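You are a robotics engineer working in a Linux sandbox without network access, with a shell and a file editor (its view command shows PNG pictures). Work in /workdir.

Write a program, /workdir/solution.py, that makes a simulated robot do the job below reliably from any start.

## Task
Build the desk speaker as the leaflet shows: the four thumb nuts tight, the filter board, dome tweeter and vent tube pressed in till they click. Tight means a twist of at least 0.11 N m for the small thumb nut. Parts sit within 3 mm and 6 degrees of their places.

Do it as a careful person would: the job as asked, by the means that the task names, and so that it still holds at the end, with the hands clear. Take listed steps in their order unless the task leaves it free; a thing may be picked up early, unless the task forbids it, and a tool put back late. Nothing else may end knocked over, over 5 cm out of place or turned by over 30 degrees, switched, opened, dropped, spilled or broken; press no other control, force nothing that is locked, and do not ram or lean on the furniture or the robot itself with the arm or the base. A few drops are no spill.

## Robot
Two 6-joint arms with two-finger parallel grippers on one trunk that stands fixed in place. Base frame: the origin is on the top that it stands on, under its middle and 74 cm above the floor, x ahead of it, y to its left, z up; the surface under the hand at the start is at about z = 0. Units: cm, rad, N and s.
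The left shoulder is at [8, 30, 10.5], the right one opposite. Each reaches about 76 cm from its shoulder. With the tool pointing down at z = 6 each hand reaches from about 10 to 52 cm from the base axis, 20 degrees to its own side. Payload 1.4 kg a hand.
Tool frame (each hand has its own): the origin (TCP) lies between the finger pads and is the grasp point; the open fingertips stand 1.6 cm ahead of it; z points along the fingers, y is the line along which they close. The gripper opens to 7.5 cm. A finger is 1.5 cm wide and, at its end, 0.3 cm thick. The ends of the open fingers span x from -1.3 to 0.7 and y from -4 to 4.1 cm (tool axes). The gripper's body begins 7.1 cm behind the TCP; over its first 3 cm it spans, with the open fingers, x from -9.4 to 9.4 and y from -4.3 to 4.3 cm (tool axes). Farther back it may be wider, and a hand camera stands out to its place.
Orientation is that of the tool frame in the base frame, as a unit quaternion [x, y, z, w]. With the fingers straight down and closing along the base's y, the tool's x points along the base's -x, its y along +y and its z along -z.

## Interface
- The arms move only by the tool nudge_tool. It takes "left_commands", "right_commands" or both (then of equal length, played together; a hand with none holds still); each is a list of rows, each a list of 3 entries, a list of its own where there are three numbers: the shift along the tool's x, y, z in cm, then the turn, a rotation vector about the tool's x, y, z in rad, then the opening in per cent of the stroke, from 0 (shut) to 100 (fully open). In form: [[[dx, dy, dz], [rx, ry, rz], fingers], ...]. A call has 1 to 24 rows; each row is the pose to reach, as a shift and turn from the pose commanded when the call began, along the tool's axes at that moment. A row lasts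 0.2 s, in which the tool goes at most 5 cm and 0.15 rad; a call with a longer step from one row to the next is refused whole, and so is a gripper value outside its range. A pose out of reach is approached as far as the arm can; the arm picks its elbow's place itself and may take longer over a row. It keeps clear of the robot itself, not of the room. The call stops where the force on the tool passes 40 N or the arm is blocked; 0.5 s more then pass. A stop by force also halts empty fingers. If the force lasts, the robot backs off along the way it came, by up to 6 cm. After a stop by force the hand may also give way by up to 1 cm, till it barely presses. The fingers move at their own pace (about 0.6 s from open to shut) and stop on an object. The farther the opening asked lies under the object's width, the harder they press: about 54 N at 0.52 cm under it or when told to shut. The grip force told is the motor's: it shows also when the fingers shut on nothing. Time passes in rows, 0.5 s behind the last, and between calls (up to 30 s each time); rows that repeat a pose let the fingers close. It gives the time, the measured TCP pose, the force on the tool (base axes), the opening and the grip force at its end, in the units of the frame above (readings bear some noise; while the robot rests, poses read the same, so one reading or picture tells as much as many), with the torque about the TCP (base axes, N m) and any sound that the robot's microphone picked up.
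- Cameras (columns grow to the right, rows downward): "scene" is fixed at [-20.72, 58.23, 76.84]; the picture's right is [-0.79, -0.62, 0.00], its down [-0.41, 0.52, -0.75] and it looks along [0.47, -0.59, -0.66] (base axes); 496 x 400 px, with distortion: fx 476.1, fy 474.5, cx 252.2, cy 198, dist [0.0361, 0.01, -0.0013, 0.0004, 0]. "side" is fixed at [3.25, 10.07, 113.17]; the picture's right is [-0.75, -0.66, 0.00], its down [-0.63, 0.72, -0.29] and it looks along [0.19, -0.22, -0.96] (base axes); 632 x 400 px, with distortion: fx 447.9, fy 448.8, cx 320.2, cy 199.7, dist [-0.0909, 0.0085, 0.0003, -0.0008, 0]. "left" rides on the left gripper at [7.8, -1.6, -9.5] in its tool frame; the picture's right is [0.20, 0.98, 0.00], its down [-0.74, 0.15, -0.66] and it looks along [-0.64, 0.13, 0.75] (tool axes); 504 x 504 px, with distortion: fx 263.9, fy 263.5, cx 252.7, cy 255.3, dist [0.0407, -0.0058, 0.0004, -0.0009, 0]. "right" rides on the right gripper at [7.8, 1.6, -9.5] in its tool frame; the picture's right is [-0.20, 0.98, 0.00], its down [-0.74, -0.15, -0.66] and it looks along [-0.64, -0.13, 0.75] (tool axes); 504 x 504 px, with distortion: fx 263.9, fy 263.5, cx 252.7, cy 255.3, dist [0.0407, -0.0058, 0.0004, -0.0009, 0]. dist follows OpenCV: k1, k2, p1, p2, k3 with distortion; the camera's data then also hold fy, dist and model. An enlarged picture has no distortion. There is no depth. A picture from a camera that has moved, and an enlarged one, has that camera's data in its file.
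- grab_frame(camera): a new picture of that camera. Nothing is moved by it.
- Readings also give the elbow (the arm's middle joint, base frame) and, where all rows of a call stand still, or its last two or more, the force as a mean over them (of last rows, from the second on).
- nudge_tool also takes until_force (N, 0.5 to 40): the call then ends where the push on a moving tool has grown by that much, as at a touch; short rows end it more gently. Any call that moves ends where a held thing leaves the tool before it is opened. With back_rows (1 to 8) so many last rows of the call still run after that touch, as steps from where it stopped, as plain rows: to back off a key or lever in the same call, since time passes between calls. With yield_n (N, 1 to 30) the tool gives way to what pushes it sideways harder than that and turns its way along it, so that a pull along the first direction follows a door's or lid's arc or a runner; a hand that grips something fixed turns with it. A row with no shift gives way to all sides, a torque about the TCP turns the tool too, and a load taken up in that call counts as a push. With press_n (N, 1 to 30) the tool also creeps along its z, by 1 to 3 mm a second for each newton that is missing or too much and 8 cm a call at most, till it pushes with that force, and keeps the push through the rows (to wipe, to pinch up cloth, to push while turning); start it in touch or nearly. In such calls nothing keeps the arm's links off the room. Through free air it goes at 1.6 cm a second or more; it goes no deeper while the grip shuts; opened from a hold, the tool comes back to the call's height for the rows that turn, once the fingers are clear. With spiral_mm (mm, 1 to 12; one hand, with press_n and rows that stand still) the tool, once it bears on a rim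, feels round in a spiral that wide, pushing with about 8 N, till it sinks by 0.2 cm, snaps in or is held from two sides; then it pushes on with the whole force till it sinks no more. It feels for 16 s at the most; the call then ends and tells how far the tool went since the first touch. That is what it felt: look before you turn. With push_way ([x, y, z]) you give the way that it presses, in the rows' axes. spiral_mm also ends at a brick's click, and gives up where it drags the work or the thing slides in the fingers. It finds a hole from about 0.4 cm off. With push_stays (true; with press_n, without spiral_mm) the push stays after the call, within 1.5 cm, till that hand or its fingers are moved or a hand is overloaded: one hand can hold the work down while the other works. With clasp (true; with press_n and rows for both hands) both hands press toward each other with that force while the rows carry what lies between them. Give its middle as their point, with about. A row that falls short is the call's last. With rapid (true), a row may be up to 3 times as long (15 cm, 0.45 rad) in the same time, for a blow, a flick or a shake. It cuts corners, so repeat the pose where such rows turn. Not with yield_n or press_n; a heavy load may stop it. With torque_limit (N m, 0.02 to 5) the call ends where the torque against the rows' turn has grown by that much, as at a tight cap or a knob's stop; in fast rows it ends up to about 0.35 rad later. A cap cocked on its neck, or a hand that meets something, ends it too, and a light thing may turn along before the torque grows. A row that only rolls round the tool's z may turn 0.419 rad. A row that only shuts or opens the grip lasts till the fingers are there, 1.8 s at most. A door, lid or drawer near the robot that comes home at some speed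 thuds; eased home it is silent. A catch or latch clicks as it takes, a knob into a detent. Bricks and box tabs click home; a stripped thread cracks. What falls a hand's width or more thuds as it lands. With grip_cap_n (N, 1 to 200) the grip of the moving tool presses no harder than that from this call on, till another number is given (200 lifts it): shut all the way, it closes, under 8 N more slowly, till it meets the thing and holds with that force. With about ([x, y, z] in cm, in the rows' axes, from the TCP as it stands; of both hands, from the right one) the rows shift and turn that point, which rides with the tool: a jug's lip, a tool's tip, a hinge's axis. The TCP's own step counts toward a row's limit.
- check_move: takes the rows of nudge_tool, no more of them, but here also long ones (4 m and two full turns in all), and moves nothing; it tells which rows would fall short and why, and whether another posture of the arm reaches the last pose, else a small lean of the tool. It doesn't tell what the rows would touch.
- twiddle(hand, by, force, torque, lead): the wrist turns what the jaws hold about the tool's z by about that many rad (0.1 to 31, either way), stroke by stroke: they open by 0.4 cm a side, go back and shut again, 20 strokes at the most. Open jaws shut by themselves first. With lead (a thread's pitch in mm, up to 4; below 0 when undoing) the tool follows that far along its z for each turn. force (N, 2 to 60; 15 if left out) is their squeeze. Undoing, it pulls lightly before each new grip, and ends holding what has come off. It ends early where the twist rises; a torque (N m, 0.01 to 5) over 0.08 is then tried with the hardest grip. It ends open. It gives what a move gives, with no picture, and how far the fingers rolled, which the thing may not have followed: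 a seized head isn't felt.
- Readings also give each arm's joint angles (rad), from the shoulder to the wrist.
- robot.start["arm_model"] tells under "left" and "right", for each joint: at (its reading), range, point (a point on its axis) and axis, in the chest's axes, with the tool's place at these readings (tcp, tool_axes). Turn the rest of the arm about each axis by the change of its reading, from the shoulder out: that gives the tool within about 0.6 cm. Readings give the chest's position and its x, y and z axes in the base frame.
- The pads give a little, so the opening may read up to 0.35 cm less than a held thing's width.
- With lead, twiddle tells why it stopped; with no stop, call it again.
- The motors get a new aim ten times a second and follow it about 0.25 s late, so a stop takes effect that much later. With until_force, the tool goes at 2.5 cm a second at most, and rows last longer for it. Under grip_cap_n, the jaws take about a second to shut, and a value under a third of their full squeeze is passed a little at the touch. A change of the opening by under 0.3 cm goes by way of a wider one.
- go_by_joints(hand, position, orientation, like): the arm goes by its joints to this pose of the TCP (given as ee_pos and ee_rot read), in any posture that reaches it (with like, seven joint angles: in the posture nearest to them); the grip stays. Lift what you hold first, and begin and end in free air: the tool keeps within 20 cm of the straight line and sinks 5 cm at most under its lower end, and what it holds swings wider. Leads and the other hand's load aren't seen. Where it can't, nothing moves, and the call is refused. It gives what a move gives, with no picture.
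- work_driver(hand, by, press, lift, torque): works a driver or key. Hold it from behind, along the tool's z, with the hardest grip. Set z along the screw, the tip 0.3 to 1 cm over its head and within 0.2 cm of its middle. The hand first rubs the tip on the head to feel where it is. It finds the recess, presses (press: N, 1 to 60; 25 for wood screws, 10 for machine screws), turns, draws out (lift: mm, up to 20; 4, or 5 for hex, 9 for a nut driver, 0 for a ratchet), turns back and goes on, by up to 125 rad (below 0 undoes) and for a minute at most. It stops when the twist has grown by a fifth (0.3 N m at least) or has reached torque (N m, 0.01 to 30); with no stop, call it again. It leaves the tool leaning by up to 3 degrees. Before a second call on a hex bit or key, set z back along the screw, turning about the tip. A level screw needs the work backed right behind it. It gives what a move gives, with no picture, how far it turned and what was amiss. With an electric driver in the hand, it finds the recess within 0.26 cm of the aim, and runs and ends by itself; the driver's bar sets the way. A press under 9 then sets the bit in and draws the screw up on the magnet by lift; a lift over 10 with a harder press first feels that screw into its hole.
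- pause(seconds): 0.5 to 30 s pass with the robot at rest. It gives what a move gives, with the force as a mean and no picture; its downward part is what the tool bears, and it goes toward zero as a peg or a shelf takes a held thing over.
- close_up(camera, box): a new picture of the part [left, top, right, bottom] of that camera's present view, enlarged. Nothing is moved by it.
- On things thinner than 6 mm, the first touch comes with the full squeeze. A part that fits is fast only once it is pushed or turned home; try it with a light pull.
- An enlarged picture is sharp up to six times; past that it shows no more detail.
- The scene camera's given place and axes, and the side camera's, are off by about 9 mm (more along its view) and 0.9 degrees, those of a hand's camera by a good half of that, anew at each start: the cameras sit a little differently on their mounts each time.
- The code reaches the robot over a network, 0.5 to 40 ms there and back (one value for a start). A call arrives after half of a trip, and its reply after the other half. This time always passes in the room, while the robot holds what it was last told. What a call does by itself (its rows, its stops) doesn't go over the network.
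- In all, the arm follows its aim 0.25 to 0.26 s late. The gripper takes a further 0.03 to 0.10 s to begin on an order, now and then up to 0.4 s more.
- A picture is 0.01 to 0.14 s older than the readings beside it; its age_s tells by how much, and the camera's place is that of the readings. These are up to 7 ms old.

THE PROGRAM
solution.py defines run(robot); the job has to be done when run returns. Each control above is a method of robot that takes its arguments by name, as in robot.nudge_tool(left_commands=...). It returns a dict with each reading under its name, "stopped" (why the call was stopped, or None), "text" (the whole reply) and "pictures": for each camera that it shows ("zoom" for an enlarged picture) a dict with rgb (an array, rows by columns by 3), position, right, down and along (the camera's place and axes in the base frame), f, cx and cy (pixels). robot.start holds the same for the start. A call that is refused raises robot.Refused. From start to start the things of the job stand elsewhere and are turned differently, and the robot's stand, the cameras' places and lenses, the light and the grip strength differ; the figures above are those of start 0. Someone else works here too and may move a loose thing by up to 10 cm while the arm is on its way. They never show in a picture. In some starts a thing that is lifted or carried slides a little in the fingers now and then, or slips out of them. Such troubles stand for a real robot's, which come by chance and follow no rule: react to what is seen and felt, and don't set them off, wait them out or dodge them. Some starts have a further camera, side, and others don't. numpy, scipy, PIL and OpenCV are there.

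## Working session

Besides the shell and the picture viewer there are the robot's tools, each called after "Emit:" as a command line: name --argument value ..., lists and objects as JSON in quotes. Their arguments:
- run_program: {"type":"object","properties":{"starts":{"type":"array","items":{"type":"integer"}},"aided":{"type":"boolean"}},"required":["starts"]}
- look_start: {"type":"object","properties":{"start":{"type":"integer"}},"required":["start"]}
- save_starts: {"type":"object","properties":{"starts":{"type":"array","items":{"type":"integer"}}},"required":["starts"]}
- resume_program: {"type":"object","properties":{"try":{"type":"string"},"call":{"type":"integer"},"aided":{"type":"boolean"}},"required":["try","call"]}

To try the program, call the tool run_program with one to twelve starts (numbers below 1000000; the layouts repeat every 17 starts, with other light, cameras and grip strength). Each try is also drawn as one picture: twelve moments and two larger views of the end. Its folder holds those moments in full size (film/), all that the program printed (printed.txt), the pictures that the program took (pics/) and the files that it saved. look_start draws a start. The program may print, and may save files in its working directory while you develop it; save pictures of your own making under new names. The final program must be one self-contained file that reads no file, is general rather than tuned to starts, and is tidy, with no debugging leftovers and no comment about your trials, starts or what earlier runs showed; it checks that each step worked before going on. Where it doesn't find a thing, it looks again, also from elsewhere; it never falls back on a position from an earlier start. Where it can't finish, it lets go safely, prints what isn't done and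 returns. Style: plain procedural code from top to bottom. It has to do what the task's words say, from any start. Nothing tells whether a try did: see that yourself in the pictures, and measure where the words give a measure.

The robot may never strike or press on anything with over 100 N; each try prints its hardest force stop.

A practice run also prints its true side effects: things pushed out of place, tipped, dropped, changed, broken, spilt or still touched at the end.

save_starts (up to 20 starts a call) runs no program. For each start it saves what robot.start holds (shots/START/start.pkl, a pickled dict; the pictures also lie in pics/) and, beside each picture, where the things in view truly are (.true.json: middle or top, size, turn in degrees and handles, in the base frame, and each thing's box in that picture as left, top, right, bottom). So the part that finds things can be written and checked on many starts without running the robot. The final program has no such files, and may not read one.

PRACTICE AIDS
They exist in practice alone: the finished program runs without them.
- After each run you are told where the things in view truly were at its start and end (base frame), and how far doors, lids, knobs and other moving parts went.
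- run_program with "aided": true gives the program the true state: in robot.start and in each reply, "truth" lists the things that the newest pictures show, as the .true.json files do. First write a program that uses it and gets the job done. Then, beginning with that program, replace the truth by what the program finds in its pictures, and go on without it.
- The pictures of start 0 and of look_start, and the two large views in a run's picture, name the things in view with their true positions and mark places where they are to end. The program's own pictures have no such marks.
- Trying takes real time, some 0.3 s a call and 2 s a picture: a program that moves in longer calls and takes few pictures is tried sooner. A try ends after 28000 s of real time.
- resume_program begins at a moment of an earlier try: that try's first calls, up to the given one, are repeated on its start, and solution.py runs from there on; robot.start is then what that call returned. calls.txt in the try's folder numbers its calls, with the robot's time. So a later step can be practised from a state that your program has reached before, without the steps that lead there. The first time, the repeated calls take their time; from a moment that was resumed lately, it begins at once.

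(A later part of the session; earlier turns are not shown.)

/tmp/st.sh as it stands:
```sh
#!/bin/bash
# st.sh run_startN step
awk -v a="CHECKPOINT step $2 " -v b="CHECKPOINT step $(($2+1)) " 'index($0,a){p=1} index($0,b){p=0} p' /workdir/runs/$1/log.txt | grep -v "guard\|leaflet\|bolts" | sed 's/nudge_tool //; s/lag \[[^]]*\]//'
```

Emit:
run_program --starts '[159,152,171,217,162,189,170,141,140,150,146,144]'

```text
start 159: the program ran to its end; ended at 1082 s after 571 calls; force stops 0; side effects: none; picture: runs/021_start159/film.png
truly, at the start (base frame, cm): desk speaker cabinet middle [21.6, 0.5, 3.6], turned 66.0 degrees; damping ring middle [58.5, -35.9, 1.1], turned 119.0 degrees; window brace middle [35.0, -15.5, 3.6], turned -90.0 degrees; walnut dowel middle [50.9, -6.4, 1.5], turned -76.0 degrees; walnut dowel middle [48.1, -19.7, 1.5], turned -73.0 degrees; walnut dowel middle [14.8, -15.9, 1.5], turned -156.0 degrees; walnut dowel middle [49.7, -26.9, 1.5], turned 113.0 degrees; front baffle middle [50.6, 42.6, 2.5], turned 158.0 degrees; bass driver middle [42.8, 21.4, 3.5], turned -9.0 degrees; filter board middle [49.1, 0.2, 1.3], turned -94.0 degrees; small thumb nut middle [46.6, -39.5, 0.7], turned 53.0 degrees; small thumb nut middle [30.1, -29.5, 0.7], turned -115.0 degrees; small thumb nut middle [35.9, -7.1, 0.7], turned -12.0 degrees; small thumb nut middle [53.2, -24.7, 0.7], turned 177.0 degrees; dome tweeter middle [31.6, 22.7, 1.4], turned -77.0 degrees; bass vent tube middle [53.7, -17.2, 2.3], turned 95.0 degrees
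truly, at the end (base frame, cm): desk speaker cabinet middle [21.6, 0.5, 3.6], turned 66.0 degrees; walnut dowel middle [20.6, 12.3, 6.9], turned -170.0 degrees; front baffle middle [21.7, 0.5, 8.5], turned 66.0 degrees; bass driver middle [19.8, -3.7, 7.9], turned -24.0 degrees; filter board middle [24.2, 6.1, 2.5], turned 66.0 degrees; small thumb nut middle [24.2, -2.0, 9.5], turned 58.0 degrees; small thumb nut middle [18.1, 0.7, 9.5], turned -97.0 degrees; small thumb nut middle [21.5, -8.1, 9.5], turned -33.0 degrees; small thumb nut middle [15.4, -5.3, 9.5], turned -163.0 degrees; dome tweeter middle [21.8, 7.3, 8.0], turned -116.0 degrees; bass vent tube middle [27.3, 4.8, 7.1], turned 130.0 degrees
The speaker is built.

start 152: the program ran to its end; ended at 1119 s after 664 calls; force stops 0; side effects: none; picture: runs/021_start152/film.png
truly, at the start (base frame, cm): desk speaker cabinet middle [25.3, 22.2, 3.6], turned -143.0 degrees; damping ring middle [43.9, -21.6, 1.1], turned -154.0 degrees; window brace middle [35.0, 4.5, 3.6], turned -90.0 degrees; walnut dowel middle [48.0, 13.2, 1.5], turned 17.0 degrees; walnut dowel middle [49.1, -3.4, 1.5], turned 87.0 degrees; walnut dowel middle [52.3, -11.0, 1.5], turned -98.0 degrees; walnut dowel middle [44.0, 11.1, 1.5], turned 10.0 degrees; front baffle middle [48.0, 53.7, 2.5], turned -90.0 degrees; bass driver middle [25.0, 43.7, 3.5], turned -95.0 degrees; filter board middle [49.9, 21.3, 1.3], turned 161.0 degrees; small thumb nut middle [32.8, -21.0, 0.7], turned -75.0 degrees; small thumb nut middle [37.2, -9.1, 0.7], turned 10.0 degrees; small thumb nut middle [41.3, 14.1, 0.7], turned 86.0 degrees; small thumb nut middle [55.0, -0.2, 0.7], turned 78.0 degrees; dome tweeter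 middle [31.5, 56.1, 1.4], turned -175.0 degrees; bass vent tube middle [60.5, -5.0, 2.3], turned -12.0 degrees
truly, at the end (base frame, cm): desk speaker cabinet middle [25.3, 22.2, 3.6], turned -143.0 degrees; walnut dowel middle [20.5, 11.4, 6.9], turned -65.0 degrees; front baffle middle [25.4, 22.2, 8.5], turned -143.0 degrees; bass driver middle [29.0, 24.9, 7.9], turned -143.0 degrees; filter board middle [20.3, 18.5, 2.5], turned -144.0 degrees; small thumb nut middle [28.4, 20.3, 9.5], turned -90.0 degrees; small thumb nut middle [24.4, 25.6, 9.5], turned 0.0 degrees; small thumb nut middle [29.7, 29.6, 9.5], turned 51.0 degrees; small thumb nut middle [33.7, 24.2, 9.5], turned 57.0 degrees; dome tweeter middle [22.0, 16.3, 8.0], turned 104.0 degrees; bass vent tube middle [18.4, 21.2, 7.1], turned 36.0 degrees
The speaker is built.

start 171: the program crashed; ended at 1820 s after 1147 calls; force stops 0; side effects: sp nut3 is still touched; picture: runs/021_start171/film.png
truly, at the start (base frame, cm): desk speaker cabinet middle [31.5, 17.9, 3.6], turned -176.0 degrees; damping ring middle [50.7, -2.0, 1.1], turned 151.0 degrees; window brace middle [35.0, 4.5, 3.6], turned -90.0 degrees; walnut dowel middle [39.5, -11.7, 1.5], turned -121.0 degrees; walnut dowel middle [26.6, 31.4, 1.5], turned -126.0 degrees; walnut dowel middle [14.5, 4.8, 1.5], turned -63.0 degrees; walnut dowel middle [50.3, 27.7, 1.5], turned -163.0 degrees; front baffle middle [54.9, 60.0, 2.5], turned -141.0 degrees; bass driver middle [20.0, 41.7, 3.5], turned -153.0 degrees; filter board middle [50.0, 17.4, 1.3], turned 75.0 degrees; small thumb nut middle [61.6, -10.8, 0.7], turned 106.0 degrees; small thumb nut middle [38.3, -7.6, 0.7], turned -127.0 degrees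; small thumb nut middle [35.5, -17.2, 0.7], turned -33.0 degrees; small thumb nut middle [45.5, -15.8, 0.7], turned -123.0 degrees; dome tweeter middle [26.2, 61.0, 1.4], turned 86.0 degrees; bass vent tube middle [37.5, 33.1, 2.3], turned -134.0 degrees
truly, at the end (base frame, cm): desk speaker cabinet middle [31.7, 17.9, 3.6], turned -176.0 degrees; walnut dowel middle [42.3, 12.8, 6.9], turned -152.0 degrees; front baffle middle [29.7, 19.8, 8.9], turned 179.0 degrees; bass driver middle [34.2, 19.8, 8.1], turned -180.0 degrees; filter board middle [25.5, 17.5, 2.5], turned -176.0 degrees; small thumb nut middle [35.4, 51.2, 0.7], turned 152.0 degrees; small thumb nut middle [37.7, 23.0, 9.7], turned -151.0 degrees; small thumb nut middle [31.0, 22.6, 11.4], turned -57.0 degrees; small thumb nut middle [41.1, 15.3, 2.1], turned 90.0 degrees; dome tweeter middle [26.2, 61.0, 1.4], turned 86.0 degrees; bass vent tube middle [37.5, 33.1, 2.3], turned -134.0 degrees; leaflet middle [66.4, 24.0, 13.3], turned -90.0 degrees
Traceback (most recent call last):
  File "solution.py", line 2321, in run
    while done < min(len(STEPS), DEV["stop"]) and (done in DEV["skip"].get(START, ()) or checkpoint(done) or do_step(STEPS[done]) or go_on(done)):  #DEV
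                                                                                                             ~~~~~~~^^^^^^^^^^^^^
  File "solution.py", line 2261, in do_step
    if take(thing, way) and (insert(hand, step, place) if way["final"] else set_down(hand, way["goal"])):
                             ~~~~~~^^^^^^^^^^^^^^^^^^^
  File "solution.py", line 2111, in insert
    shift(hand, aim(job, entry + 0.6, misfit(job)[:2]), 0.6)
    ~~~~~^^^^^^^^^^^^^^^^^^^^^^^^^^^^^^^^^^^^^^^^^^^^^^^^^^^
  File "solution.py", line 1276, in shift
    return nudge(hand, line(hand, T, step), **options)
  File "solution.py", line 1200, in nudge
    reply = call("nudge_tool", **{hand + "_commands": rows}, **options)
  File "solution.py", line 1042, in call
    note_call(name, arguments, reply)  #DEV
    ~~~~~~~~~^^^^^^^^^^^^^^^^^^^^^^^^
  File "solution.py", line 95, in note_call
    if DEV['n'] > DEV['max_calls'] or DEV['pics'] > DEV['max_pics'] or time.process_time() - DEV['cpu0'] > DEV['max_cpu'] or time.time() - DEV['t0'] > DEV['max_wall']: raise Budget()
                                                                                                                                                                        ^^^^^^^^^^^^^^
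<run_path>.Budget

start 217: the program ran to its end; ended at 1358 s after 709 calls; force stops 0; side effects: none; picture: runs/021_start217/film.png
truly, at the start (base frame, cm): desk speaker cabinet middle [47.0, -12.4, 3.6], turned 1.0 degrees; damping ring middle [6.5, -10.2, 1.1], turned 40.0 degrees; window brace middle [24.5, -5.0, 3.6], turned -180.0 degrees; walnut dowel middle [48.6, 2.6, 1.5], turned 142.0 degrees; walnut dowel middle [26.7, 13.7, 1.5], turned -84.0 degrees; walnut dowel middle [-5.7, -4.6, 1.5], turned 29.0 degrees; walnut dowel middle [35.1, -23.6, 1.5], turned 78.0 degrees; front baffle middle [73.7, -18.0, 2.5], turned -180.0 degrees; bass driver middle [55.7, 15.4, 3.5], turned -154.0 degrees; filter board middle [26.9, -20.1, 1.3], turned 177.0 degrees; small thumb nut middle [-1.2, -25.6, 0.7], turned -175.0 degrees; small thumb nut middle [30.5, 3.1, 0.7], turned -65.0 degrees; small thumb nut middle [31.1, -7.5, 0.7], turned 156.0 degrees; small thumb nut middle [10.8, 8.8, 0.7], turned 86.0 degrees; dome tweeter middle [70.4, -5.6, 1.4], turned 103.0 degrees; bass vent tube middle [20.3, -19.1, 2.3], turned -163.0 degrees
truly, at the end (base frame, cm): desk speaker cabinet middle [33.0, 24.2, 3.6], turned 0.0 degrees; walnut dowel middle [43.3, 18.4, 6.9], turned 78.0 degrees; walnut dowel middle [43.4, 29.9, 6.9], turned 168.0 degrees; front baffle middle [33.0, 24.2, 8.5], turned -1.0 degrees; bass driver middle [28.4, 24.3, 7.9], turned 179.0 degrees; filter board middle [39.2, 24.2, 2.5], turned 0.0 degrees; small thumb nut middle [31.8, 27.6, 9.5], turned -106.0 degrees; small thumb nut middle [25.2, 27.6, 9.5], turned -74.0 degrees; small thumb nut middle [31.7, 20.9, 9.5], turned 142.0 degrees; small thumb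 nut middle [25.1, 21.0, 9.5], turned 79.0 degrees; dome tweeter middle [39.3, 26.8, 8.0], turned 132.0 degrees; bass vent tube middle [39.2, 20.7, 7.1], turned -103.0 degrees; leaflet middle [44.0, -36.4, 13.3], turned -180.0 degrees
The speaker is built.

start 162: the program ran to its end; ended at 1183 s after 833 calls; force stops 0; side effects: none; picture: runs/021_start162/film.png
truly, at the start (base frame, cm): desk speaker cabinet middle [19.0, 20.4, 3.6], turned -128.0 degrees; damping ring middle [2.4, -16.1, 1.1], turned -146.0 degrees; window brace middle [17.3, -3.9, 3.6], turned -135.0 degrees; walnut dowel middle [15.2, -14.9, 1.5], turned -114.0 degrees; walnut dowel middle [6.5, -3.4, 1.5], turned 27.0 degrees; walnut dowel middle [29.1, -5.7, 1.5], turned -28.0 degrees; walnut dowel middle [26.6, 13.2, 1.5], turned -25.0 degrees; front baffle middle [67.1, 22.8, 2.5], turned -34.0 degrees; bass driver middle [34.9, 34.9, 3.5], turned 32.0 degrees; filter board middle [34.2, 11.1, 1.3], turned -48.0 degrees; small thumb nut middle [35.3, -7.3, 0.7], turned 30.0 degrees; small thumb nut middle [19.5, -21.7, 0.7], turned -50.0 degrees; small thumb nut middle [28.0, -15.3, 0.7], turned -78.0 degrees; small thumb nut middle [18.0, -26.0, 0.7], turned -176.0 degrees; dome tweeter middle [58.7, 39.8, 1.4], turned 147.0 degrees; bass vent tube middle [42.5, -0.1, 2.3], turned -144.0 degrees
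truly, at the end (base frame, cm): desk speaker cabinet middle [18.9, 20.4, 3.6], turned -128.0 degrees; walnut dowel middle [17.1, 8.7, 6.9], turned -95.0 degrees; front baffle middle [18.9, 20.4, 8.5], turned -129.0 degrees; bass driver middle [21.8, 24.0, 7.9], turned -38.0 degrees; filter board middle [15.1, 15.5, 2.5], turned -129.0 degrees; small thumb nut middle [21.3, 28.6, 9.5], turned -83.0 degrees; small thumb nut middle [17.2, 23.5, 9.5], turned -29.0 degrees; small thumb nut middle [26.5, 24.5, 9.5], turned -82.0 degrees; small thumb nut middle [22.3, 19.3, 9.5], turned -163.0 degrees; dome tweeter middle [17.2, 13.9, 8.0], turned 92.0 degrees; bass vent tube middle [12.4, 17.7, 7.1], turned -124.0 degrees; leaflet middle [52.1, -11.0, 13.3], turned -137.0 degrees
The speaker is built.

start 189: the program ran to its end; ended at 688 s after 409 calls; force stops 0; side effects: sp case on the floor; sp felt on the floor; sp filter on the floor; sp brace on the floor; sp dowel1 on the floor; sp dowel2 on the floor; picture: runs/021_start189/film.png
truly, at the start (base frame, cm): desk speaker cabinet middle [48.5, 15.0, 3.6], turned -72.0 degrees; damping ring middle [14.2, -22.1, 1.1], turned -116.0 degrees; window brace middle [29.5, 0.0, 3.6], turned -180.0 degrees; front baffle middle [65.6, -12.6, 2.0], turned -178.0 degrees; bass driver middle [75.5, 7.5, 3.5], turned 177.0 degrees; filter board middle [1.8, -14.6, 1.3], turned 146.0 degrees; small thumb nut middle [34.2, -15.0, 0.7], turned -163.0 degrees; small thumb nut middle [43.8, -16.7, 0.7], turned 66.0 degrees; dome tweeter middle [81.4, -26.4, 1.4], turned -70.0 degrees; bass vent tube middle [49.4, -2.6, 2.3], turned -136.0 degrees
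truly, at the end (base frame, cm): desk speaker cabinet middle [51.4, 89.7, -70.4], turned -24.0 degrees; damping ring middle [28.6, 63.2, -72.9], turned -44.0 degrees; window brace middle [53.0, 88.9, -69.8], turned 156.0 degrees; front baffle middle [33.2, 34.5, 1.3], turned 4.0 degrees; bass driver middle [75.5, 7.5, 3.5], turned 177.0 degrees; filter board middle [57.1, 87.2, -71.5], turned -24.0 degrees; small thumb nut middle [14.2, 3.2, 0.7], turned 126.0 degrees; small thumb nut middle [34.2, -15.0, 0.7], turned -163.0 degrees; small thumb nut middle [24.3, 10.9, 0.7], turned 104.0 degrees; small thumb nut middle [43.8, -16.7, 0.7], turned 66.0 degrees; dome tweeter middle [81.4, -26.4, 1.4], turned -70.0 degrees; bass vent tube middle [49.4, -2.6, 2.3], turned -136.0 degrees
Not done: baffle, driver, nut, nut, nut, nut, tube, tweeter.

start 170: the program ran to its end; ended at 1027 s after 589 calls; force stops 0; side effects: none; picture: runs/021_start170/film.png
truly, at the start (base frame, cm): desk speaker cabinet middle [18.9, -12.8, 3.6], turned 95.0 degrees; damping ring middle [54.1, -47.3, 1.1], turned 64.0 degrees; window brace middle [35.0, -25.5, 3.6], turned -90.0 degrees; walnut dowel middle [52.7, -24.6, 1.5], turned 3.0 degrees; walnut dowel middle [43.4, -36.2, 1.5], turned 70.0 degrees; walnut dowel middle [23.9, -30.2, 1.5], turned -117.0 degrees; walnut dowel middle [26.3, -33.6, 1.5], turned -37.0 degrees; front baffle middle [28.8, 31.6, 1.9], turned -177.0 degrees; bass driver middle [25.0, 7.4, 3.5], turned -175.0 degrees; filter board middle [46.1, -18.4, 1.3], turned -16.0 degrees; small thumb nut middle [29.8, -4.4, 0.7], turned 56.0 degrees; small thumb nut middle [50.8, -34.2, 0.7], turned -95.0 degrees; small thumb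 nut middle [19.3, -39.5, 0.7], turned -120.0 degrees; small thumb nut middle [47.5, -44.2, 0.7], turned -127.0 degrees; dome tweeter middle [46.0, -0.6, 1.4], turned 160.0 degrees; bass vent tube middle [47.3, -8.6, 2.3], turned 12.0 degrees
truly, at the end (base frame, cm): desk speaker cabinet middle [18.9, -12.7, 3.6], turned 95.0 degrees; walnut dowel middle [12.2, -3.0, 6.9], turned 174.0 degrees; front baffle middle [18.9, -12.7, 8.5], turned 95.0 degrees; bass driver middle [19.4, -17.3, 7.9], turned -175.0 degrees; filter board middle [18.3, -6.6, 2.5], turned 95.0 degrees; small thumb nut middle [22.9, -20.3, 9.5], turned -7.0 degrees; small thumb nut middle [22.3, -13.7, 9.5], turned -94.0 degrees; small thumb nut middle [16.3, -20.9, 9.5], turned -97.0 degrees; small thumb nut middle [15.7, -14.3, 9.5], turned -111.0 degrees; dome tweeter middle [15.7, -6.8, 8.0], turned 179.0 degrees; bass vent tube middle [21.8, -6.3, 7.1], turned 48.0 degrees
The speaker is built.

start 141: the program ran to its end; ended at 1119 s after 579 calls; force stops 0; side effects: none; picture: runs/021_start141/film.png
truly, at the start (base frame, cm): desk speaker cabinet middle [24.6, 1.9, 3.6], turned -82.0 degrees; damping ring middle [47.9, -5.8, 1.1], turned 54.0 degrees; window brace middle [35.0, -15.5, 3.6], turned -90.0 degrees; walnut dowel middle [41.3, -37.1, 1.5], turned -48.0 degrees; walnut dowel middle [52.6, -19.3, 1.5], turned -139.0 degrees; walnut dowel middle [20.9, -28.3, 1.5], turned 52.0 degrees; walnut dowel middle [49.3, -44.0, 1.5], turned -19.0 degrees; front baffle middle [48.0, 33.7, 2.5], turned -90.0 degrees; bass driver middle [21.0, 30.3, 3.5], turned 113.0 degrees; filter board middle [40.5, 10.3, 1.3], turned -25.0 degrees; small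 thumb nut middle [46.4, -22.8, 0.7], turned -124.0 degrees; small thumb nut middle [42.3, -29.4, 0.7], turned -22.0 degrees; small thumb nut middle [59.4, -25.7, 0.7], turned -86.0 degrees; small thumb nut middle [25.9, -37.7, 0.7], turned 57.0 degrees; dome tweeter middle [24.4, 44.1, 1.4], turned -87.0 degrees; bass vent tube middle [49.7, -30.3, 2.3], turned 25.0 degrees
truly, at the end (base frame, cm): desk speaker cabinet middle [24.6, 1.9, 3.6], turned -82.0 degrees; window brace middle [24.8, 0.1, 4.2], turned -82.0 degrees; walnut dowel middle [28.9, 12.9, 6.9], turned -93.0 degrees; walnut dowel middle [31.8, -7.5, 6.9], turned 42.0 degrees; front baffle middle [24.6, 1.9, 8.5], turned -82.0 degrees; bass driver middle [24.0, 6.5, 7.9], turned 8.0 degrees; filter board middle [25.5, -4.2, 2.5], turned -82.0 degrees; small thumb nut middle [20.2, 9.3, 9.5], turned -112.0 degrees; small thumb nut middle [26.8, 10.2, 9.5], turned -2.0 degrees; small thumb nut middle [27.7, 3.6, 9.5], turned -94.0 degrees; small thumb nut middle [21.2, 2.7, 9.5], turned 84.0 degrees; dome tweeter middle [28.2, -3.9, 8.0], turned 162.0 degrees; bass vent tube middle [22.1, -4.7, 7.1], turned 80.0 degrees
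The speaker is built.

start 140: the program ran to its end; ended at 1035 s after 546 calls; force stops 0; side effects: none; picture: runs/021_start140/film.png
truly, at the start (base frame, cm): desk speaker cabinet middle [33.7, 24.2, 3.6], turned -92.0 degrees; damping ring middle [53.9, -15.7, 1.1], turned -1.0 degrees; window brace middle [35.0, 4.5, 3.6], turned -90.0 degrees; walnut dowel middle [38.6, -16.7, 1.5], turned 134.0 degrees; walnut dowel middle [41.2, -9.9, 1.5], turned 11.0 degrees; walnut dowel middle [43.4, 32.5, 1.5], turned -178.0 degrees; walnut dowel middle [47.3, -5.1, 1.5], turned 8.0 degrees; front baffle middle [53.5, 59.7, 2.5], turned -131.0 degrees; bass driver middle [25.5, 46.7, 3.5], turned -85.0 degrees; filter board middle [19.3, 18.5, 1.3], turned 82.0 degrees; small thumb nut middle [27.5, -22.0, 0.7], turned 65.0 degrees; small thumb nut middle [20.7, 11.1, 0.7], turned 172.0 degrees; small thumb nut middle [23.6, 2.2, 0.7], turned 79.0 degrees; small thumb nut middle [46.9, 8.1, 0.7], turned -89.0 degrees; dome tweeter middle [13.6, 46.7, 1.4], turned 12.0 degrees; bass vent tube middle [26.3, 8.7, 2.3], turned -95.0 degrees
truly, at the end (base frame, cm): desk speaker cabinet middle [33.7, 24.2, 3.6], turned -92.0 degrees; walnut dowel middle [39.1, 13.7, 6.9], turned 165.0 degrees; walnut dowel middle [28.3, 34.7, 6.9], turned 167.0 degrees; front baffle middle [33.7, 24.2, 8.5], turned -92.0 degrees; bass driver middle [33.9, 28.8, 7.9], turned -92.0 degrees; filter board middle [33.4, 18.0, 2.5], turned -92.0 degrees; small thumb nut middle [37.1, 25.4, 9.5], turned 76.0 degrees; small thumb nut middle [30.7, 32.3, 9.5], turned -132.0 degrees; small thumb nut middle [30.4, 25.6, 9.5], turned 91.0 degrees; small thumb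 nut middle [37.3, 32.0, 9.5], turned -128.0 degrees; dome tweeter middle [36.2, 17.9, 8.0], turned -66.0 degrees; bass vent tube middle [30.1, 18.1, 7.1], turned -82.0 degrees
The speaker is built.

start 150: the program ran to its end; ended at 1026 s after 647 calls; force stops 0; side effects: none; picture: runs/021_start150/film.png
truly, at the start (base frame, cm): desk speaker cabinet middle [31.1, 26.1, 3.6], turned 5.0 degrees; damping ring middle [32.7, 12.6, 1.1], turned -145.0 degrees; window brace middle [35.0, 4.5, 3.6], turned -90.0 degrees; walnut dowel middle [58.2, -18.0, 1.5], turned 103.0 degrees; walnut dowel middle [41.0, 13.3, 1.5], turned 176.0 degrees; walnut dowel middle [33.2, -19.6, 1.5], turned 119.0 degrees; walnut dowel middle [22.6, 11.9, 1.5], turned -18.0 degrees; front baffle middle [40.8, 66.2, 2.2], turned -88.0 degrees; bass driver middle [39.1, 45.9, 3.5], turned -75.0 degrees; filter board middle [46.4, 11.3, 1.3], turned 71.0 degrees; small thumb nut middle [57.6, -0.9, 0.7], turned 139.0 degrees; small thumb nut middle [15.8, 20.0, 0.7], turned 86.0 degrees; small thumb nut middle [36.1, -9.5, 0.7], turned -108.0 degrees; small thumb nut middle [23.8, 8.5, 0.7], turned 68.0 degrees; dome tweeter middle [14.8, 48.3, 1.4], turned -125.0 degrees; bass vent tube middle [47.7, 19.8, 2.3], turned 69.0 degrees
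truly, at the end (base frame, cm): desk speaker cabinet middle [31.1, 26.1, 3.6], turned 5.0 degrees; walnut dowel middle [40.8, 32.7, 6.9], turned -142.0 degrees; walnut dowel middle [41.8, 21.1, 6.9], turned 174.0 degrees; front baffle middle [31.0, 26.0, 8.5], turned 5.0 degrees; bass driver middle [26.4, 25.7, 7.9], turned -86.0 degrees; small thumb nut middle [29.5, 29.2, 9.5], turned 161.0 degrees; small thumb nut middle [23.4, 22.1, 9.5], turned 134.0 degrees; small thumb nut middle [30.0, 22.6, 9.5], turned -119.0 degrees; small thumb nut middle [22.9, 28.7, 9.5], turned 71.0 degrees; dome tweeter middle [37.0, 29.2, 8.0], turned 164.0 degrees; bass vent tube middle [37.5, 23.1, 7.1], turned 59.0 degrees
The speaker is built.

start 146: the program ran to its end; ended at 1194 s after 649 calls; force stops 0; side effects: none; picture: runs/021_start146/film.png
truly, at the start (base frame, cm): desk speaker cabinet middle [34.2, 14.1, 3.6], turned 1.0 degrees; damping ring middle [48.1, -3.4, 1.1], turned -157.0 degrees; window brace middle [35.0, 4.5, 3.6], turned -90.0 degrees; walnut dowel middle [18.5, 9.4, 1.5], turned -111.0 degrees; walnut dowel middle [50.1, 2.1, 1.5], turned 85.0 degrees; walnut dowel middle [32.4, 27.1, 1.5], turned -14.0 degrees; walnut dowel middle [47.9, 14.2, 1.5], turned 150.0 degrees; front baffle middle [50.7, 59.4, 2.5], turned -78.0 degrees; bass driver middle [28.9, 46.8, 3.5], turned 129.0 degrees; filter board middle [45.6, -20.4, 1.3], turned -121.0 degrees; small thumb nut middle [37.1, -14.8, 0.7], turned 115.0 degrees; small thumb nut middle [54.3, -11.9, 0.7], turned -126.0 degrees; small thumb nut middle [24.4, -7.9, 0.7], turned 85.0 degrees; small thumb nut middle [14.5, 17.1, 0.7], turned -107.0 degrees;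 dome tweeter middle [44.6, 27.7, 1.4], turned -145.0 degrees; bass vent tube middle [27.9, 26.9, 2.3], turned 78.0 degrees
truly, at the end (base frame, cm): desk speaker cabinet middle [34.2, 14.1, 3.6], turned 0.0 degrees; walnut dowel middle [44.5, 20.0, 6.9], turned 101.0 degrees; walnut dowel middle [44.6, 8.4, 6.9], turned 124.0 degrees; front baffle middle [34.2, 14.1, 8.5], turned 0.0 degrees; bass driver middle [29.6, 14.1, 7.9], turned 90.0 degrees; filter board middle [40.4, 14.2, 2.5], turned 0.0 degrees; small thumb nut middle [33.0, 10.8, 9.5], turned 76.0 degrees; small thumb nut middle [33.0, 17.4, 9.5], turned -84.0 degrees; small thumb nut middle [26.3, 17.4, 9.5], turned 68.0 degrees; small thumb nut middle [26.3, 10.8, 9.5], turned -72.0 degrees; dome tweeter middle [40.4, 16.8, 8.0], turned -159.0 degrees; bass vent tube middle [40.5, 10.7, 7.1], turned 64.0 degrees
The speaker is built.

start 144: the program ran to its end; ended at 1078 s after 568 calls; force stops 0; side effects: none; picture: runs/021_start144/film.png
truly, at the start (base frame, cm): desk speaker cabinet middle [33.5, 24.0, 3.6], turned -90.0 degrees; damping ring middle [49.2, -1.0, 1.1], turned -13.0 degrees; window brace middle [35.0, 4.5, 3.6], turned -90.0 degrees; walnut dowel middle [17.4, 16.6, 1.5], turned -9.0 degrees; walnut dowel middle [22.0, 20.5, 1.5], turned 79.0 degrees; walnut dowel middle [27.6, -16.0, 1.5], turned 100.0 degrees; walnut dowel middle [18.7, 11.6, 1.5], turned -94.0 degrees; front baffle middle [49.9, 61.8, 2.5], turned 63.0 degrees; bass driver middle [15.0, 43.9, 3.5], turned 90.0 degrees; filter board middle [50.4, -17.3, 1.3], turned -113.0 degrees; small thumb nut middle [47.1, -11.7, 0.7], turned -93.0 degrees; small thumb nut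 middle [24.1, -6.9, 0.7], turned -39.0 degrees; small thumb nut middle [23.7, 7.9, 0.7], turned 139.0 degrees; small thumb nut middle [27.1, -22.6, 0.7], turned 116.0 degrees; dome tweeter middle [48.4, 23.7, 1.4], turned 134.0 degrees; bass vent tube middle [49.2, 37.2, 2.3], turned -36.0 degrees
truly, at the end (base frame, cm): desk speaker cabinet middle [33.5, 24.0, 3.6], turned -90.0 degrees; walnut dowel middle [39.3, 34.3, 6.9], turned 34.0 degrees; walnut dowel middle [39.3, 13.7, 6.9], turned 123.0 degrees; front baffle middle [33.5, 24.0, 8.5], turned -90.0 degrees; bass driver middle [33.5, 28.6, 7.9], turned 0.0 degrees; filter board middle [33.5, 17.8, 2.5], turned -90.0 degrees; small thumb nut middle [30.2, 25.3, 9.5], turned -111.0 degrees; small thumb nut middle [36.9, 31.9, 9.5], turned -20.0 degrees; small thumb nut middle [30.2, 31.9, 9.5], turned 137.0 degrees; small thumb nut middle [36.8, 25.3, 9.5], turned 127.0 degrees; dome tweeter middle [36.2, 17.8, 8.0], turned 133.0 degrees; bass vent tube middle [30.1, 17.8, 7.1], turned -81.0 degrees
The speaker is built.
```

```bash
cd /workdir; dev/sum.sh 021; /tmp/st.sh 021_start189 7 | cut -c1-170 | head -120
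```

```text
140 BEGIN ,,,,,,......|0:l0*eep?|1:r16>s lost(ring) r-16>sl8sep+|2:l0ep+!+|3:l-8ep+|4:l24eps+|5:l24sep+|6:l32eps?|7:l44ss dropped(baffle)  lost(baffle) ..l24sep+|8:l0sep+|9:l0ep+[l-8 4.5]ttT|10:l8ep+[l0 4.2]tttT|11:l0ep?[l-8 4.5]ttT|12:l24ep+[l0 4.2]ttT|13:l0ep+|14:l0ep+ || t=1034.8 calls [546] rss 201 cpu 119 wall 1938
141 BEGIN ,,,,,,..|0:l16sseep+|1:r16eps+|2:r8see SLID(brace) eeeep+!+|3:r8ep+|4:r24sep+|5:r0ep+|6:r8ep+|7:l8seep+|8:l0l0ssssep+|9:r16 SLID(nut) ep+[l-8 4.5]ttT|10:r16sep+[l0 4.2]ttT|11:r8ep+[r0 4.1]tttT|12:r24sep+[l0 4.1]tttT|13:r8ep+|14:l8ep+ss || t=1119.3 calls [579] rss 201 cpu 119 wall 2025
144 BEGIN ,,,,,,....|0:r8>l0sseeeep?|1:l24sep+|2:l0ep+!+|3:l0ep+|4:l0ep+|5:l0 SLID(dowel) ep+|6:l16ep+|7:l8ssep+|8:l0sep+|9:l0ep+[l0 4.2]ttT|10:l0ep+[l-8 4.3]ttT|11:l32eeep+[l0 4.2]tttT|12:l32ep+[l0 4.2]ttT|13:l8sep+|14:l0ep+ || t=1078.2 calls [568] rss 196 cpu 121 wall 1928
146 BEGIN ,,,,,,.......|0:r0> lost(board) r8>l0sep+|1:l24sep+|2:l0ep+!+|3:l0ep+|4:l0ep+|5:l8 SLID(dowel) ep+|6:l16sep+|7:l16ssep+|8:l0sep+|9:l0*sep+[l0 4.2]ttT|10:l0ep?[l0 4.3]ttT|11:l24seeep+[l0 4.2]sttT|12:r32ssseeeeeeeesl0ssep+[l-8 4.3]ttT|13:l8ep+!+|14:l0ssep+ || t=1193.5 calls [649] rss 203 cpu 139 wall 2217
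150 BEGIN ,,,,, lost(ring) ,.........|0:l8sseep+|1:l0ep+|2:l0ep+!+|3:l0ep+|4:l0ep+|5:l32ep+|6:r24>sl0ep+|7:l16sep+|8: lost(driver) l0l0sep+|9:l-8ep+[l-8 4.6]ttT|10:l0ep+[l-8 4.6]ttT|11:l16sep+[l0 4.2]tttT|12:r40>ssl0ep+[l-8 4.5]tttT|13:l8ssep+|14:l0ep+ || t=1026.0 calls [647] rss 202 cpu 118 wall 1844
152 BEGIN ,,,,,,. lost(ring) ..|0:l8ep?|1:r0>sl8sep+|2:l0eeeeeeee SLID(brace) l0ep+|3:l0ep+|4:l8ep+|5:l24ep+|6:r16ep+|7:l16ssep+|8:l0sep+|9:l0sep+[l0 4.2]tttT|10:l32eep+[l0 4.2]ttT|11:l16ep+[l0 4.3]tttT|12:l32sep+[l0 4.2]ttT|13:r36ep+|14:l0ss dropped(tweeter)  lost(tweeter) .l0sep+ || t=1119.0 calls [664] rss 199 cpu 120 wall 2116
159 BEGIN ,,,,,,.........,...,|0:l24>sssl0eeep+|1:r24ep+|2:r0ep+!+|3:r0ep+|4:r8ep+|5:r16ep+|6:r16ep+|7:l8ssep+|8:l16ssep+|9:r0ssep+[r0 4.2]ttT|10:r8ep+[r0 4.2]ttT|11:r8ep+[r0 4.1]ttttT|12:..r0ep+[r0 4.2]ttT|13:r16sep POP +!+|14:l0ep+ || t=1081.9 calls [571] rss 199 cpu 133 wall 1936
162 BEGIN ~,,,s,,,s.|0:l0> MAKEWAY(right) l16ssee POP ep+|1:r0>sl0 MAKEWAY(right) s lost(ring) l0sep+|2:r-24eep+!+|3:l0ep+|4:l8 MAKEWAY(right) sep+|5:l-16*sep+|6:l8 MAKEWAY(right) ep+|7:l32>sssl8ssep+|8:l0ssep+|9:l0ep+[l-8 4.6]tttT|10:l24ssep+[l-8 4.5]ttT|11:l24 MAKEWAY(right) ep+[l-8 2.0]tttT|12:l32 MAKEWAY(right) ep+[l-8 4.5]tttT|13:l16sep+|14:l24ep+!+** || t=1182.9 calls [833] rss 202 cpu 127 wall 2180
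170 BEGIN ,,,,,,|0:r16seep?|1:r16sep+|2:r0ep+!+|3:r0ep+|4:r0*ep+|5:r16s SLID(dowel) eeep+|6:r0ep+|7:l8s MAKEWAY(right) seeps+|8:r8sep+|9:r0sep+[r-8 4.6]ttT|10:r0ep+[r0 1.8]ttT|11:r8ep+[r0 4.3]ttT|12:r0ep+[r-8 4.6]tttT|13:r8ep+|14:r16ep+!+*s* || t=1026.5 calls [589] rss 201 cpu 107 wall 1919
171 BEGIN s,,,,,,s..|0:l8ep POP +!+|1:l24ep+|2:l0ep+|3:l8sep+|4:l8eep+|5:l0ep+|6:r16ep+|7:l24sss dropped(baffle)  lost(baffle) +|8: MOVED(baffle) l8ssl8se SLID(driver) e SLID(driver) ep+|9:l16ep?[l0 4.1]tttT|10:l36ep?[l0 4.1](loose)[l8 3.9]s(loose)[l16 3.8](loose)[l0 4.1](loose) FAILED(10) |11:l24eeeeeeeel0eeeeeeeer40sseeeeeeeel0eeeeeeeel0>l0eeeeeeee.........,.,.,,.l0eeeeeeeel0>l0eeeeeeeel0eeeee || t=1818.5 calls [1147] rss 202 cpu 377 wall 3600
189 BEGIN ,,,,,,...|0: BRING  lost(cabinet) . BRING s*ss,l8> MAKEWAY(right) l16sssep?|1:r-16>**l0sep+|2:l0eep+!+|3:l0sep+|4:r44 MAKEWAY(left) *eep+|5:l16*ep+|6:l24 MAKEWAY(right) sep+|7:r24>ssssl36s MAKEWAY(right) ss SLID(baffle) *s MOVED(cabinet)  THUD sep?!? lost(baffle) .......,,,...,..s,s,s,.,,., FAILED(7)  || t=687.6 calls [409] rss 200 cpu 142 wall 1162
217 BEGIN ~,,,,,,......|0: BRING s*sss,r0>l16s dropped(board)  lost(board) .l0eep+|1:l0ep+|2:l0 MAKEWAY(right) eep+!+|3:l0ep+|4:l16 SLID(dowel) ep?|5:l36 MAKEWAY(right) sr44*s*l8sep+|6:l40 MAKEWAY(right) sseep+|7:r40>ssssl8sep+|8:l24>sssl8ss SLID(driver) ep+|9:l0ep+[l-8 4.5]ttT|10:l0ssep+[l-8 4.6]tttT|11:l8ep+[l0 4.2]ttttT|12:NOPLAN DRAG(none) NOPLAN,s,NOPLAN DRAG(none) r-28>*s*l0ep+[l0 4.2]tttT|13:l24 MAKEWAY(right) ep+|14:NOPLAN DRAG sl36ep+!+s || t=1358.3 calls [709] rss 200 cpu 172 wall 2323
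[306] CHECKPOINT step 7 call 306 cpu 83 wall 854
[307] fit scene pic101 cabinet loose share 0.60 col 0.99 blur 0.1 d [-0.02 -0.    0.01] [ 0.  -0.  -0.1]
[307] fit scene pic101 baffle loose share 0.61 col 0.99 blur 0.1 d [-0.    0.    0.01] [ 0. -0.  0.]
[307] fit scene pic101 holder loose share 0.76 col 1.00 blur 0.1 d [ 0.   -0.01  0.  ] [ 0.  0. -0.]
[307] fit scene pic101 driver loose share 0.66 col 0.65 blur 0.1 d [ 0. -0.  0.] [0. 0. 0.]
[308] fit side pic102 cabinet loose share 0.74 col 0.99 blur 0.1 d [ 0.   -0.01  0.  ] [0. 0. 0.]
[308] fit side pic102 baffle loose share 0.48 col 0.98 blur 0.1 d [-0.01  0.    0.01] [ 0.  0. -0.]
[308] fit side pic102 holder loose share 0.62 col 0.99 blur 0.1 d [0.01 0.01 0.  ] [0. 0. 0.]
[308] fit side pic102 driver loose share 0.51 col 0.62 blur 0.1 d [ 0.01 -0.    0.  ] [ 0. -0. -0.]
[308] PLAN baffle ('right', 2, 24, 12, False, 2.54) 
[308] travel left [-0.7  -0.16  1.48  1.2   1.56  0.01] 30
[309] left t=498.9 rows 10  at [29.18 48.99 25.9 ]  F [0.6, 1.9, 3.9] gap 2.03 0.1 
[309] sag [ 0.15 -0.17  0.54  0.01  0.01  0.  ]
[309] travel right [0.34 0.91 0.76 1.02 1.71 0.27] 36
[310] right t=502.3 rows 14  at [ 57.87 -12.98   7.13]  F [-8.4, -3.4, -1.8] gap 4.37 0.1 
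[310] sag [-0.39 -0.25 -0.28 -0.   -0.01  0.  ]
[311] fit right pic103 baffle loose share 0.78 col 0.98 blur 4.6 d [-0.   -0.38 -0.55] [ 0.1 -0.8 -0.3]
[312] right t=505.6 rows 13  at [ 58.78 -12.28   2.03]  F [6.7, 1.7, -1.3] gap 4.37 0.1 
[313] fit right pic104 baffle loose share 0.56 col 0.98 blur 1.5 d [-0.   -0.06  0.08] [ 0.1  0.  -0. ]
[314] right t=508.1 rows 9  at [ 59.13 -12.29   2.2 ]  F [-4.4, -1.1, -1.1] gap 4.37 0.1 
[314] settle [-0.12 -0.08 -0.06] [-0.07  0.08 -0.01]
[315] right t=510.4 rows 9  at [ 59.04 -12.37   2.5 ]  F [-3.4, -0.4, -0.5] gap 4.37 0.1 
[315] settle [-0.03 -0.   -0.36] [0.02 0.36 0.09]
[316] right t=512.9 rows 9  at [ 58.88 -12.45   1.84]  F [-9.2, -3.7, -1.6] gap 4.37 0.0 
[316] settle [0.14 0.09 0.31] [-0.22 -0.45  0.1 ]
[317] right t=514.1 rows 2  at [ 58.99 -12.37   2.08]  F [-0.6, -0.3, 0.4] gap 3.2 60.2 
[318] right t=515.6 rows 5  at [ 58.2  -12.63   5.1 ]  F [-4.9, -2.8, -3.3] gap 3.2 60.1 
[318] sag [ 1.18 -0.26  0.52  0.01  0.05 -0.01]
[319] right t=516.3 rows 1  at [ 58.23 -12.58   5.05]  F [-8.9, -3.3, -4.0] gap 3.2 60.0 
[320] fit right pic105 baffle held share 0.86 col 0.98 blur 4.0 d [0.06 0.03 0.02] [ 0.3  0.1 -0.2]
[320] travel right [-0.02 -0.3   2.39  1.11  1.16 -1.59] 83
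[321] right t=521.1 rows 20  at [ 24.11 -27.51   3.71]  F [0.3, 0.7, -0.5] gap 3.23 59.6 
[321] sag [ 0.39 -0.69  0.94  0.04  0.   -0.02]
[322] fit right pic106 baffle held share 0.82 col 0.98 blur 1.0 d [ 0.01 -0.01 -0.  ] [-0. -0.  0.]
[323] right t=523.8 rows 10  at [ 23.53 -27.53   2.2 ]  F [-0.3, -0.1, -3.0] gap 3.23 60.3 
[324] right t=525.1 rows 4  at [ 23.69 -27.53   1.82]  F [-0.6, -0.2, 1.4] gap 3.23 60.2 
[325] right t=525.8 rows 1  at [ 23.62 -27.56   1.84]  F [0.3, 1.0, -2.3] gap 3.23 59.6 
[326] right t=526.9 rows 2  at [ 23.66 -27.53   1.85]  F [-0.9, -0.3, -0.1] gap 4.02 0.4 
[327] right t=528.2 rows 4  at [ 23.88 -27.46   5.99]  F [-0.4, 1.1, -2.6] gap 4.02 0.1 
[327] PLAN baffle ('left', 2, 36, 0, True, 2.45) 
[327] travel right [-0.01 -0.16  1.48  1.24  1.58  0.01] 32
[328] right t=532.1 rows 16  at [ 35.39 -30.11  26.66]  F [-0.7, -0.3, -1.0] gap 4.02 0.0 
[328] sag [-0.13 -0.17 -0.23 -0.02 -0.01  0.01]
[328] MAKEWAY right
[328] travel right [-0.16 -0.08  0.9   1.19  1.58  0.01] 18
[329] right t=534.1 rows 7  at [ 38.62 -35.    44.41]  F [-1.7, 0.2, -5.3] gap 4.02 0.0 
[329] travel left [ 1.22  0.9   0.86  0.75  1.36 -0.26] 75
[330] left t=537.5 rows 14  at [49.76 10.94 18.62]  F [0.0, -0.5, -0.2] gap 4.38 0.0 
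[331] left t=540.8 rows 14  at [ 23.98 -24.89   5.72]  F [-3.6, 8.4, -1.3] gap 4.38 0.1 
[331] sag [ 0.1   0.21 -0.54 -0.01  0.   -0.01]
[332] fit left pic107 baffle loose share 0.89 col 0.97 blur 16.2 d [ 0.26 -0.64 -0.11] [-0.2  0.  -0.2]
[333] left t=541.9 rows 2  at [ 23.19 -25.47   5.02]  F [-1.2, 2.6, -0.4] gap 4.38 0.0 
[334] left t=544.6 rows 11  at [ 23.18 -27.2    2.09]  F [0.0, -2.1, 0.8] gap 4.38 0.1 
[335] fit left pic108 baffle loose share 0.58 col 0.99 blur 3.7 d [-0.04  0.08  0.18] [ 0.  -0.1 -0.4]
[336] left t=547.0 rows 9  at [ 23.22 -27.01   1.94]  F [0.5, 2.6, 0.2] gap 4.38 0.1 
[336] settle [-0.06  0.16 -0.15] [ 0.13  0.69 -0.19]
[337] left t=549.3 rows 9  at [ 23.16 -26.88   1.88]  F [-2.8, 5.8, -0.7] gap 4.38 0.0 
[337] settle [ 0.    0.02 -0.08] [-0.   -0.18 -0.05]
[338] left t=550.4 rows 2  at [ 23.13 -26.89   1.89]  F [-1.2, 2.7, 0.2] gap 3.23 59.5 
[339] left t=551.8 rows 4  at [ 22.9  -26.27   4.48]  F [-2.9, 7.3, -2.9] gap 3.18 54.1 
[339] sag [ 1.37 -0.21  0.8   0.01  0.04 -0.01]
[340] left t=552.9 rows 2  at [ 22.93 -26.22   6.2 ]  F [3.0, -7.7, 0.5] gap 3.14 52.6 
[341] fit left pic109 baffle held share 0.04 col 0.85 blur 11.3 d [ 0.05 -0.14  0.22] [-0.1  1.1  1.4]
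[341] fit left pic109 baffle held share 0.06 col 0.81 blur 44.1 d [ 0.88 -0.08  0.63] [-0.1 -1.4  0.8]
[341] SLID baffle [ 0.65 -0.03 -1.82 -0.   -0.26  0.01] share 0.81
[341] explore 1.0 9
[341] travel left [0.21 0.08 1.77 0.93 1.64 0.2 ] 63
[342] left t=561.2 rows 22  at [40.35 20.93 12.38]  F [3.0, -4.0, -2.6] gap 3.05 59.7 
[342] sag [-1.41 -2.41  0.18  0.12 -0.07 -0.02]
[344] fit scene pic111 cabinet loose share 0.00 col 0.00 blur 0.9 d [0. 0. 0.] [0. 0. 0.]
[344] fit scene pic111 cabinet loose share 0.00 col 0.00 blur 7.9 d [0. 0. 0.] [0. 0. 0.]
[344] fit scene pic111 cabinet loose share 0.59 col 0.95 blur 38.3 d [-1.63 10.65 -0.  ] [-0.  -0.   3.4]
[344] MOVED cabinet [-1.63 10.65 -0.   -0.   -0.    0.06]
[345] fit left pic112 baffle held share 0.08 col 0.85 blur 2.8 d [ 0.05 -0.07  0.02] [-0.1 -0.1  0.5]
[345] fit left pic112 baffle held share 0.07 col 0.82 blur 30.5 d [-0.07 -0.01  0.5 ] [0.  1.9 0.1]
[345] travel left [-0.15  0.    1.85  0.92  1.54 -0.07] 20
[346] left t=565.4 rows 8  at [35.58 36.24 12.65]  F [0.7, -0.8, -1.6] gap 3.04 59.1  heard: thud, thud, thud, thud
[346] sag [ 1.27  2.07 -1.14 -0.09  0.05  0.01]
[347] fit left pic113 cabinet loose share 0.00 col 0.00 blur 5.3 d [0. 0. 0.] [0. 0. 0.]
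[348] fit scene pic114 cabinet loose share 0.00 col 0.00 blur 0.8 d [0. 0. 0.] [0. 0. 0.]
[348] fit scene pic114 cabinet loose share 0.00 col 0.00 blur 7.8 d [0. 0. 0.] [0. 0. 0.]
[348] fit scene pic114 cabinet loose share 0.00 col 0.00 blur 37.8 d [0. 0. 0.] [0. 0. 0.]
[349] fit side pic115 cabinet loose share 0.00 col 0.00 blur 0.8 d [0. 0. 0.] [0. 0. 0.]
[349] fit side pic115 cabinet loose share 0.00 col 0.00 blur 7.4 d [0. 0. 0.] [0. 0. 0.]
[349] fit side pic115 cabinet loose share 0.00 col 0.00 blur 35.4 d [0. 0. 0.] [0. 0. 0.]
[350] fit left pic116 baffle held share 0.05 col 0.84 blur 3.7 d [-0.01 -0.02 -0.05] [-0.  -0.6  0. ]
[350] fit left pic116 baffle held share 0.05 col 0.73 blur 30.6 d [0.84 0.01 0.31] [ 0.  -5.9 -0.1]
[351] left t=571.4 rows 11  at [37.31 34.5  11.06]  F [-0.7, -0.4, -2.3] gap 3.04 59.5 
[352] fit left pic117 baffle held share 0.07 col 0.81 blur 4.4 d [0.04 0.05 0.11] [ 0.1  0.6 -0.5]
[352] fit left pic117 baffle held share 0.04 col 0.71 blur 30.7 d [ 0.53 -0.02  1.28] [-0.2  4.5  0. ]
[353] left t=575.0 rows 9  at [37.31 34.25 10.95]  F [0.6, -0.7, -1.7] gap 3.04 58.8 
[353] settle [0.01 0.03 0.08] [-0.06 -0.04 -0.24]
[354] left t=576.5 rows 5  at [37.4  34.31 10.4 ]  F [1.8, 0.4, 1.6] gap 3.04 59.3 
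[354] ENTER baffle 0 [ 0.1  -0.01 -0.36] [-0.09 -0.28 -0.04]
[355] left t=578.1 rows 5 {'until_force': 10} at [37.52 34.29  8.58]  F [1.3, 0.4, 0.3] gap 3.04 59.0 
[355] PUSH baffle [ 0.25 -0.03 -1.07] [-0.03 -1.03 -0.08]
[356] left t=579.2 rows 2  at [37.42 34.32  8.34]  F [0.3, -0.2, 0.7] gap 4.05 0.0 
[357] left t=580.3 rows 3  at [37.49 34.27 10.98]  F [-0.7, 0.2, -0.7] gap 4.05 0.1 
[358] fit left pic118 baffle loose share 0.00 col 0.00 blur 10.2 d [0. 0. 0.] [0. 0. 0.]
[359] fit scene pic119 baffle loose share 0.00 col 0.00 blur 2.3 d [0. 0. 0.] [0. 0. 0.]
[360] fit side pic120 baffle loose share 0.00 col 0.00 blur 2.1 d [0. 0. 0.] [0. 0. 0.]
[360] PLACED baffle None [ 0. -0. -0.] [ 0. -0. -0.] False 
[361] left t=582.4 rows 2  at [37.49 34.31 11.06]  F [-0.2, 0.4, -0.8] gap 1.94 0.1 
[362] left t=585.5 rows 13  at [37.29 34.27 11.13]  F [0.1, -0.1, 1.2] gap 1.94 0.0 
[362] settle [-0.15  0.05 -0.41] [ 0.12  0.76 -0.02]
[363] left t=587.8 rows 9  at [37.08 34.4  10.64]  F [0.3, 1.1, 0.3] gap 1.94 0.0 
[363] settle [ 0.09 -0.08  0.1 ] [-0.01 -0.27  0.07]
[364] left t=589.5 rows 6 {'until_force': 14} at [37.11 34.4   8.17]  F [0.5, -0.9, 0.3] gap 1.94 0.0 
[364] PRESS baffle 14 -1.9554850158243582 False
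[365] left t=591.3 rows 6  at [37.05 34.42 11.18]  F [0.7, -0.1, -0.6] gap 1.94 0.0 
[366] left t=592.4 rows 2  at [37.07 34.42 11.18]  F [0.6, 0.5, -1.6] gap 4.03 0.0 
[367] left t=593.1 rows 1  at [37.05 34.42 11.28]  F [-2.0, -0.9, -2.7] gap 4.03 0.2 
[368] fit left pic121 baffle loose share 0.00 col 0.00 blur 13.9 d [0. 0. 0.] [0. 0. 0.]
[369] fit scene pic122 baffle loose share 0.00 col 0.00 blur 2.3 d [0. 0. 0.] [0. 0. 0.]
[370] fit side pic123 baffle loose share 0.00 col 0.00 blur 2.1 d [0. 0. 0.] [0. 0. 0.]
[370] PLACED baffle None [ 0. -0. -0.] [ 0. -0. -0.] False 
[370] lost baffle [31.5  34.41  7.23]
[370] tile scene 897.8034166918419 [46.  15.   0.5]
[371] fit scene pic124 cabinet loose share 0.10 col 0.51 blur 0.4 d [ 0.03 -0.03  0.01] [ 0.  -0.   0.1]
[371] fit scene pic124 cabinet loose share 0.18 col 0.55 blur 37.1 d [ 1.83 -0.03 -0.  ] [-0.   0.   0.4]
```

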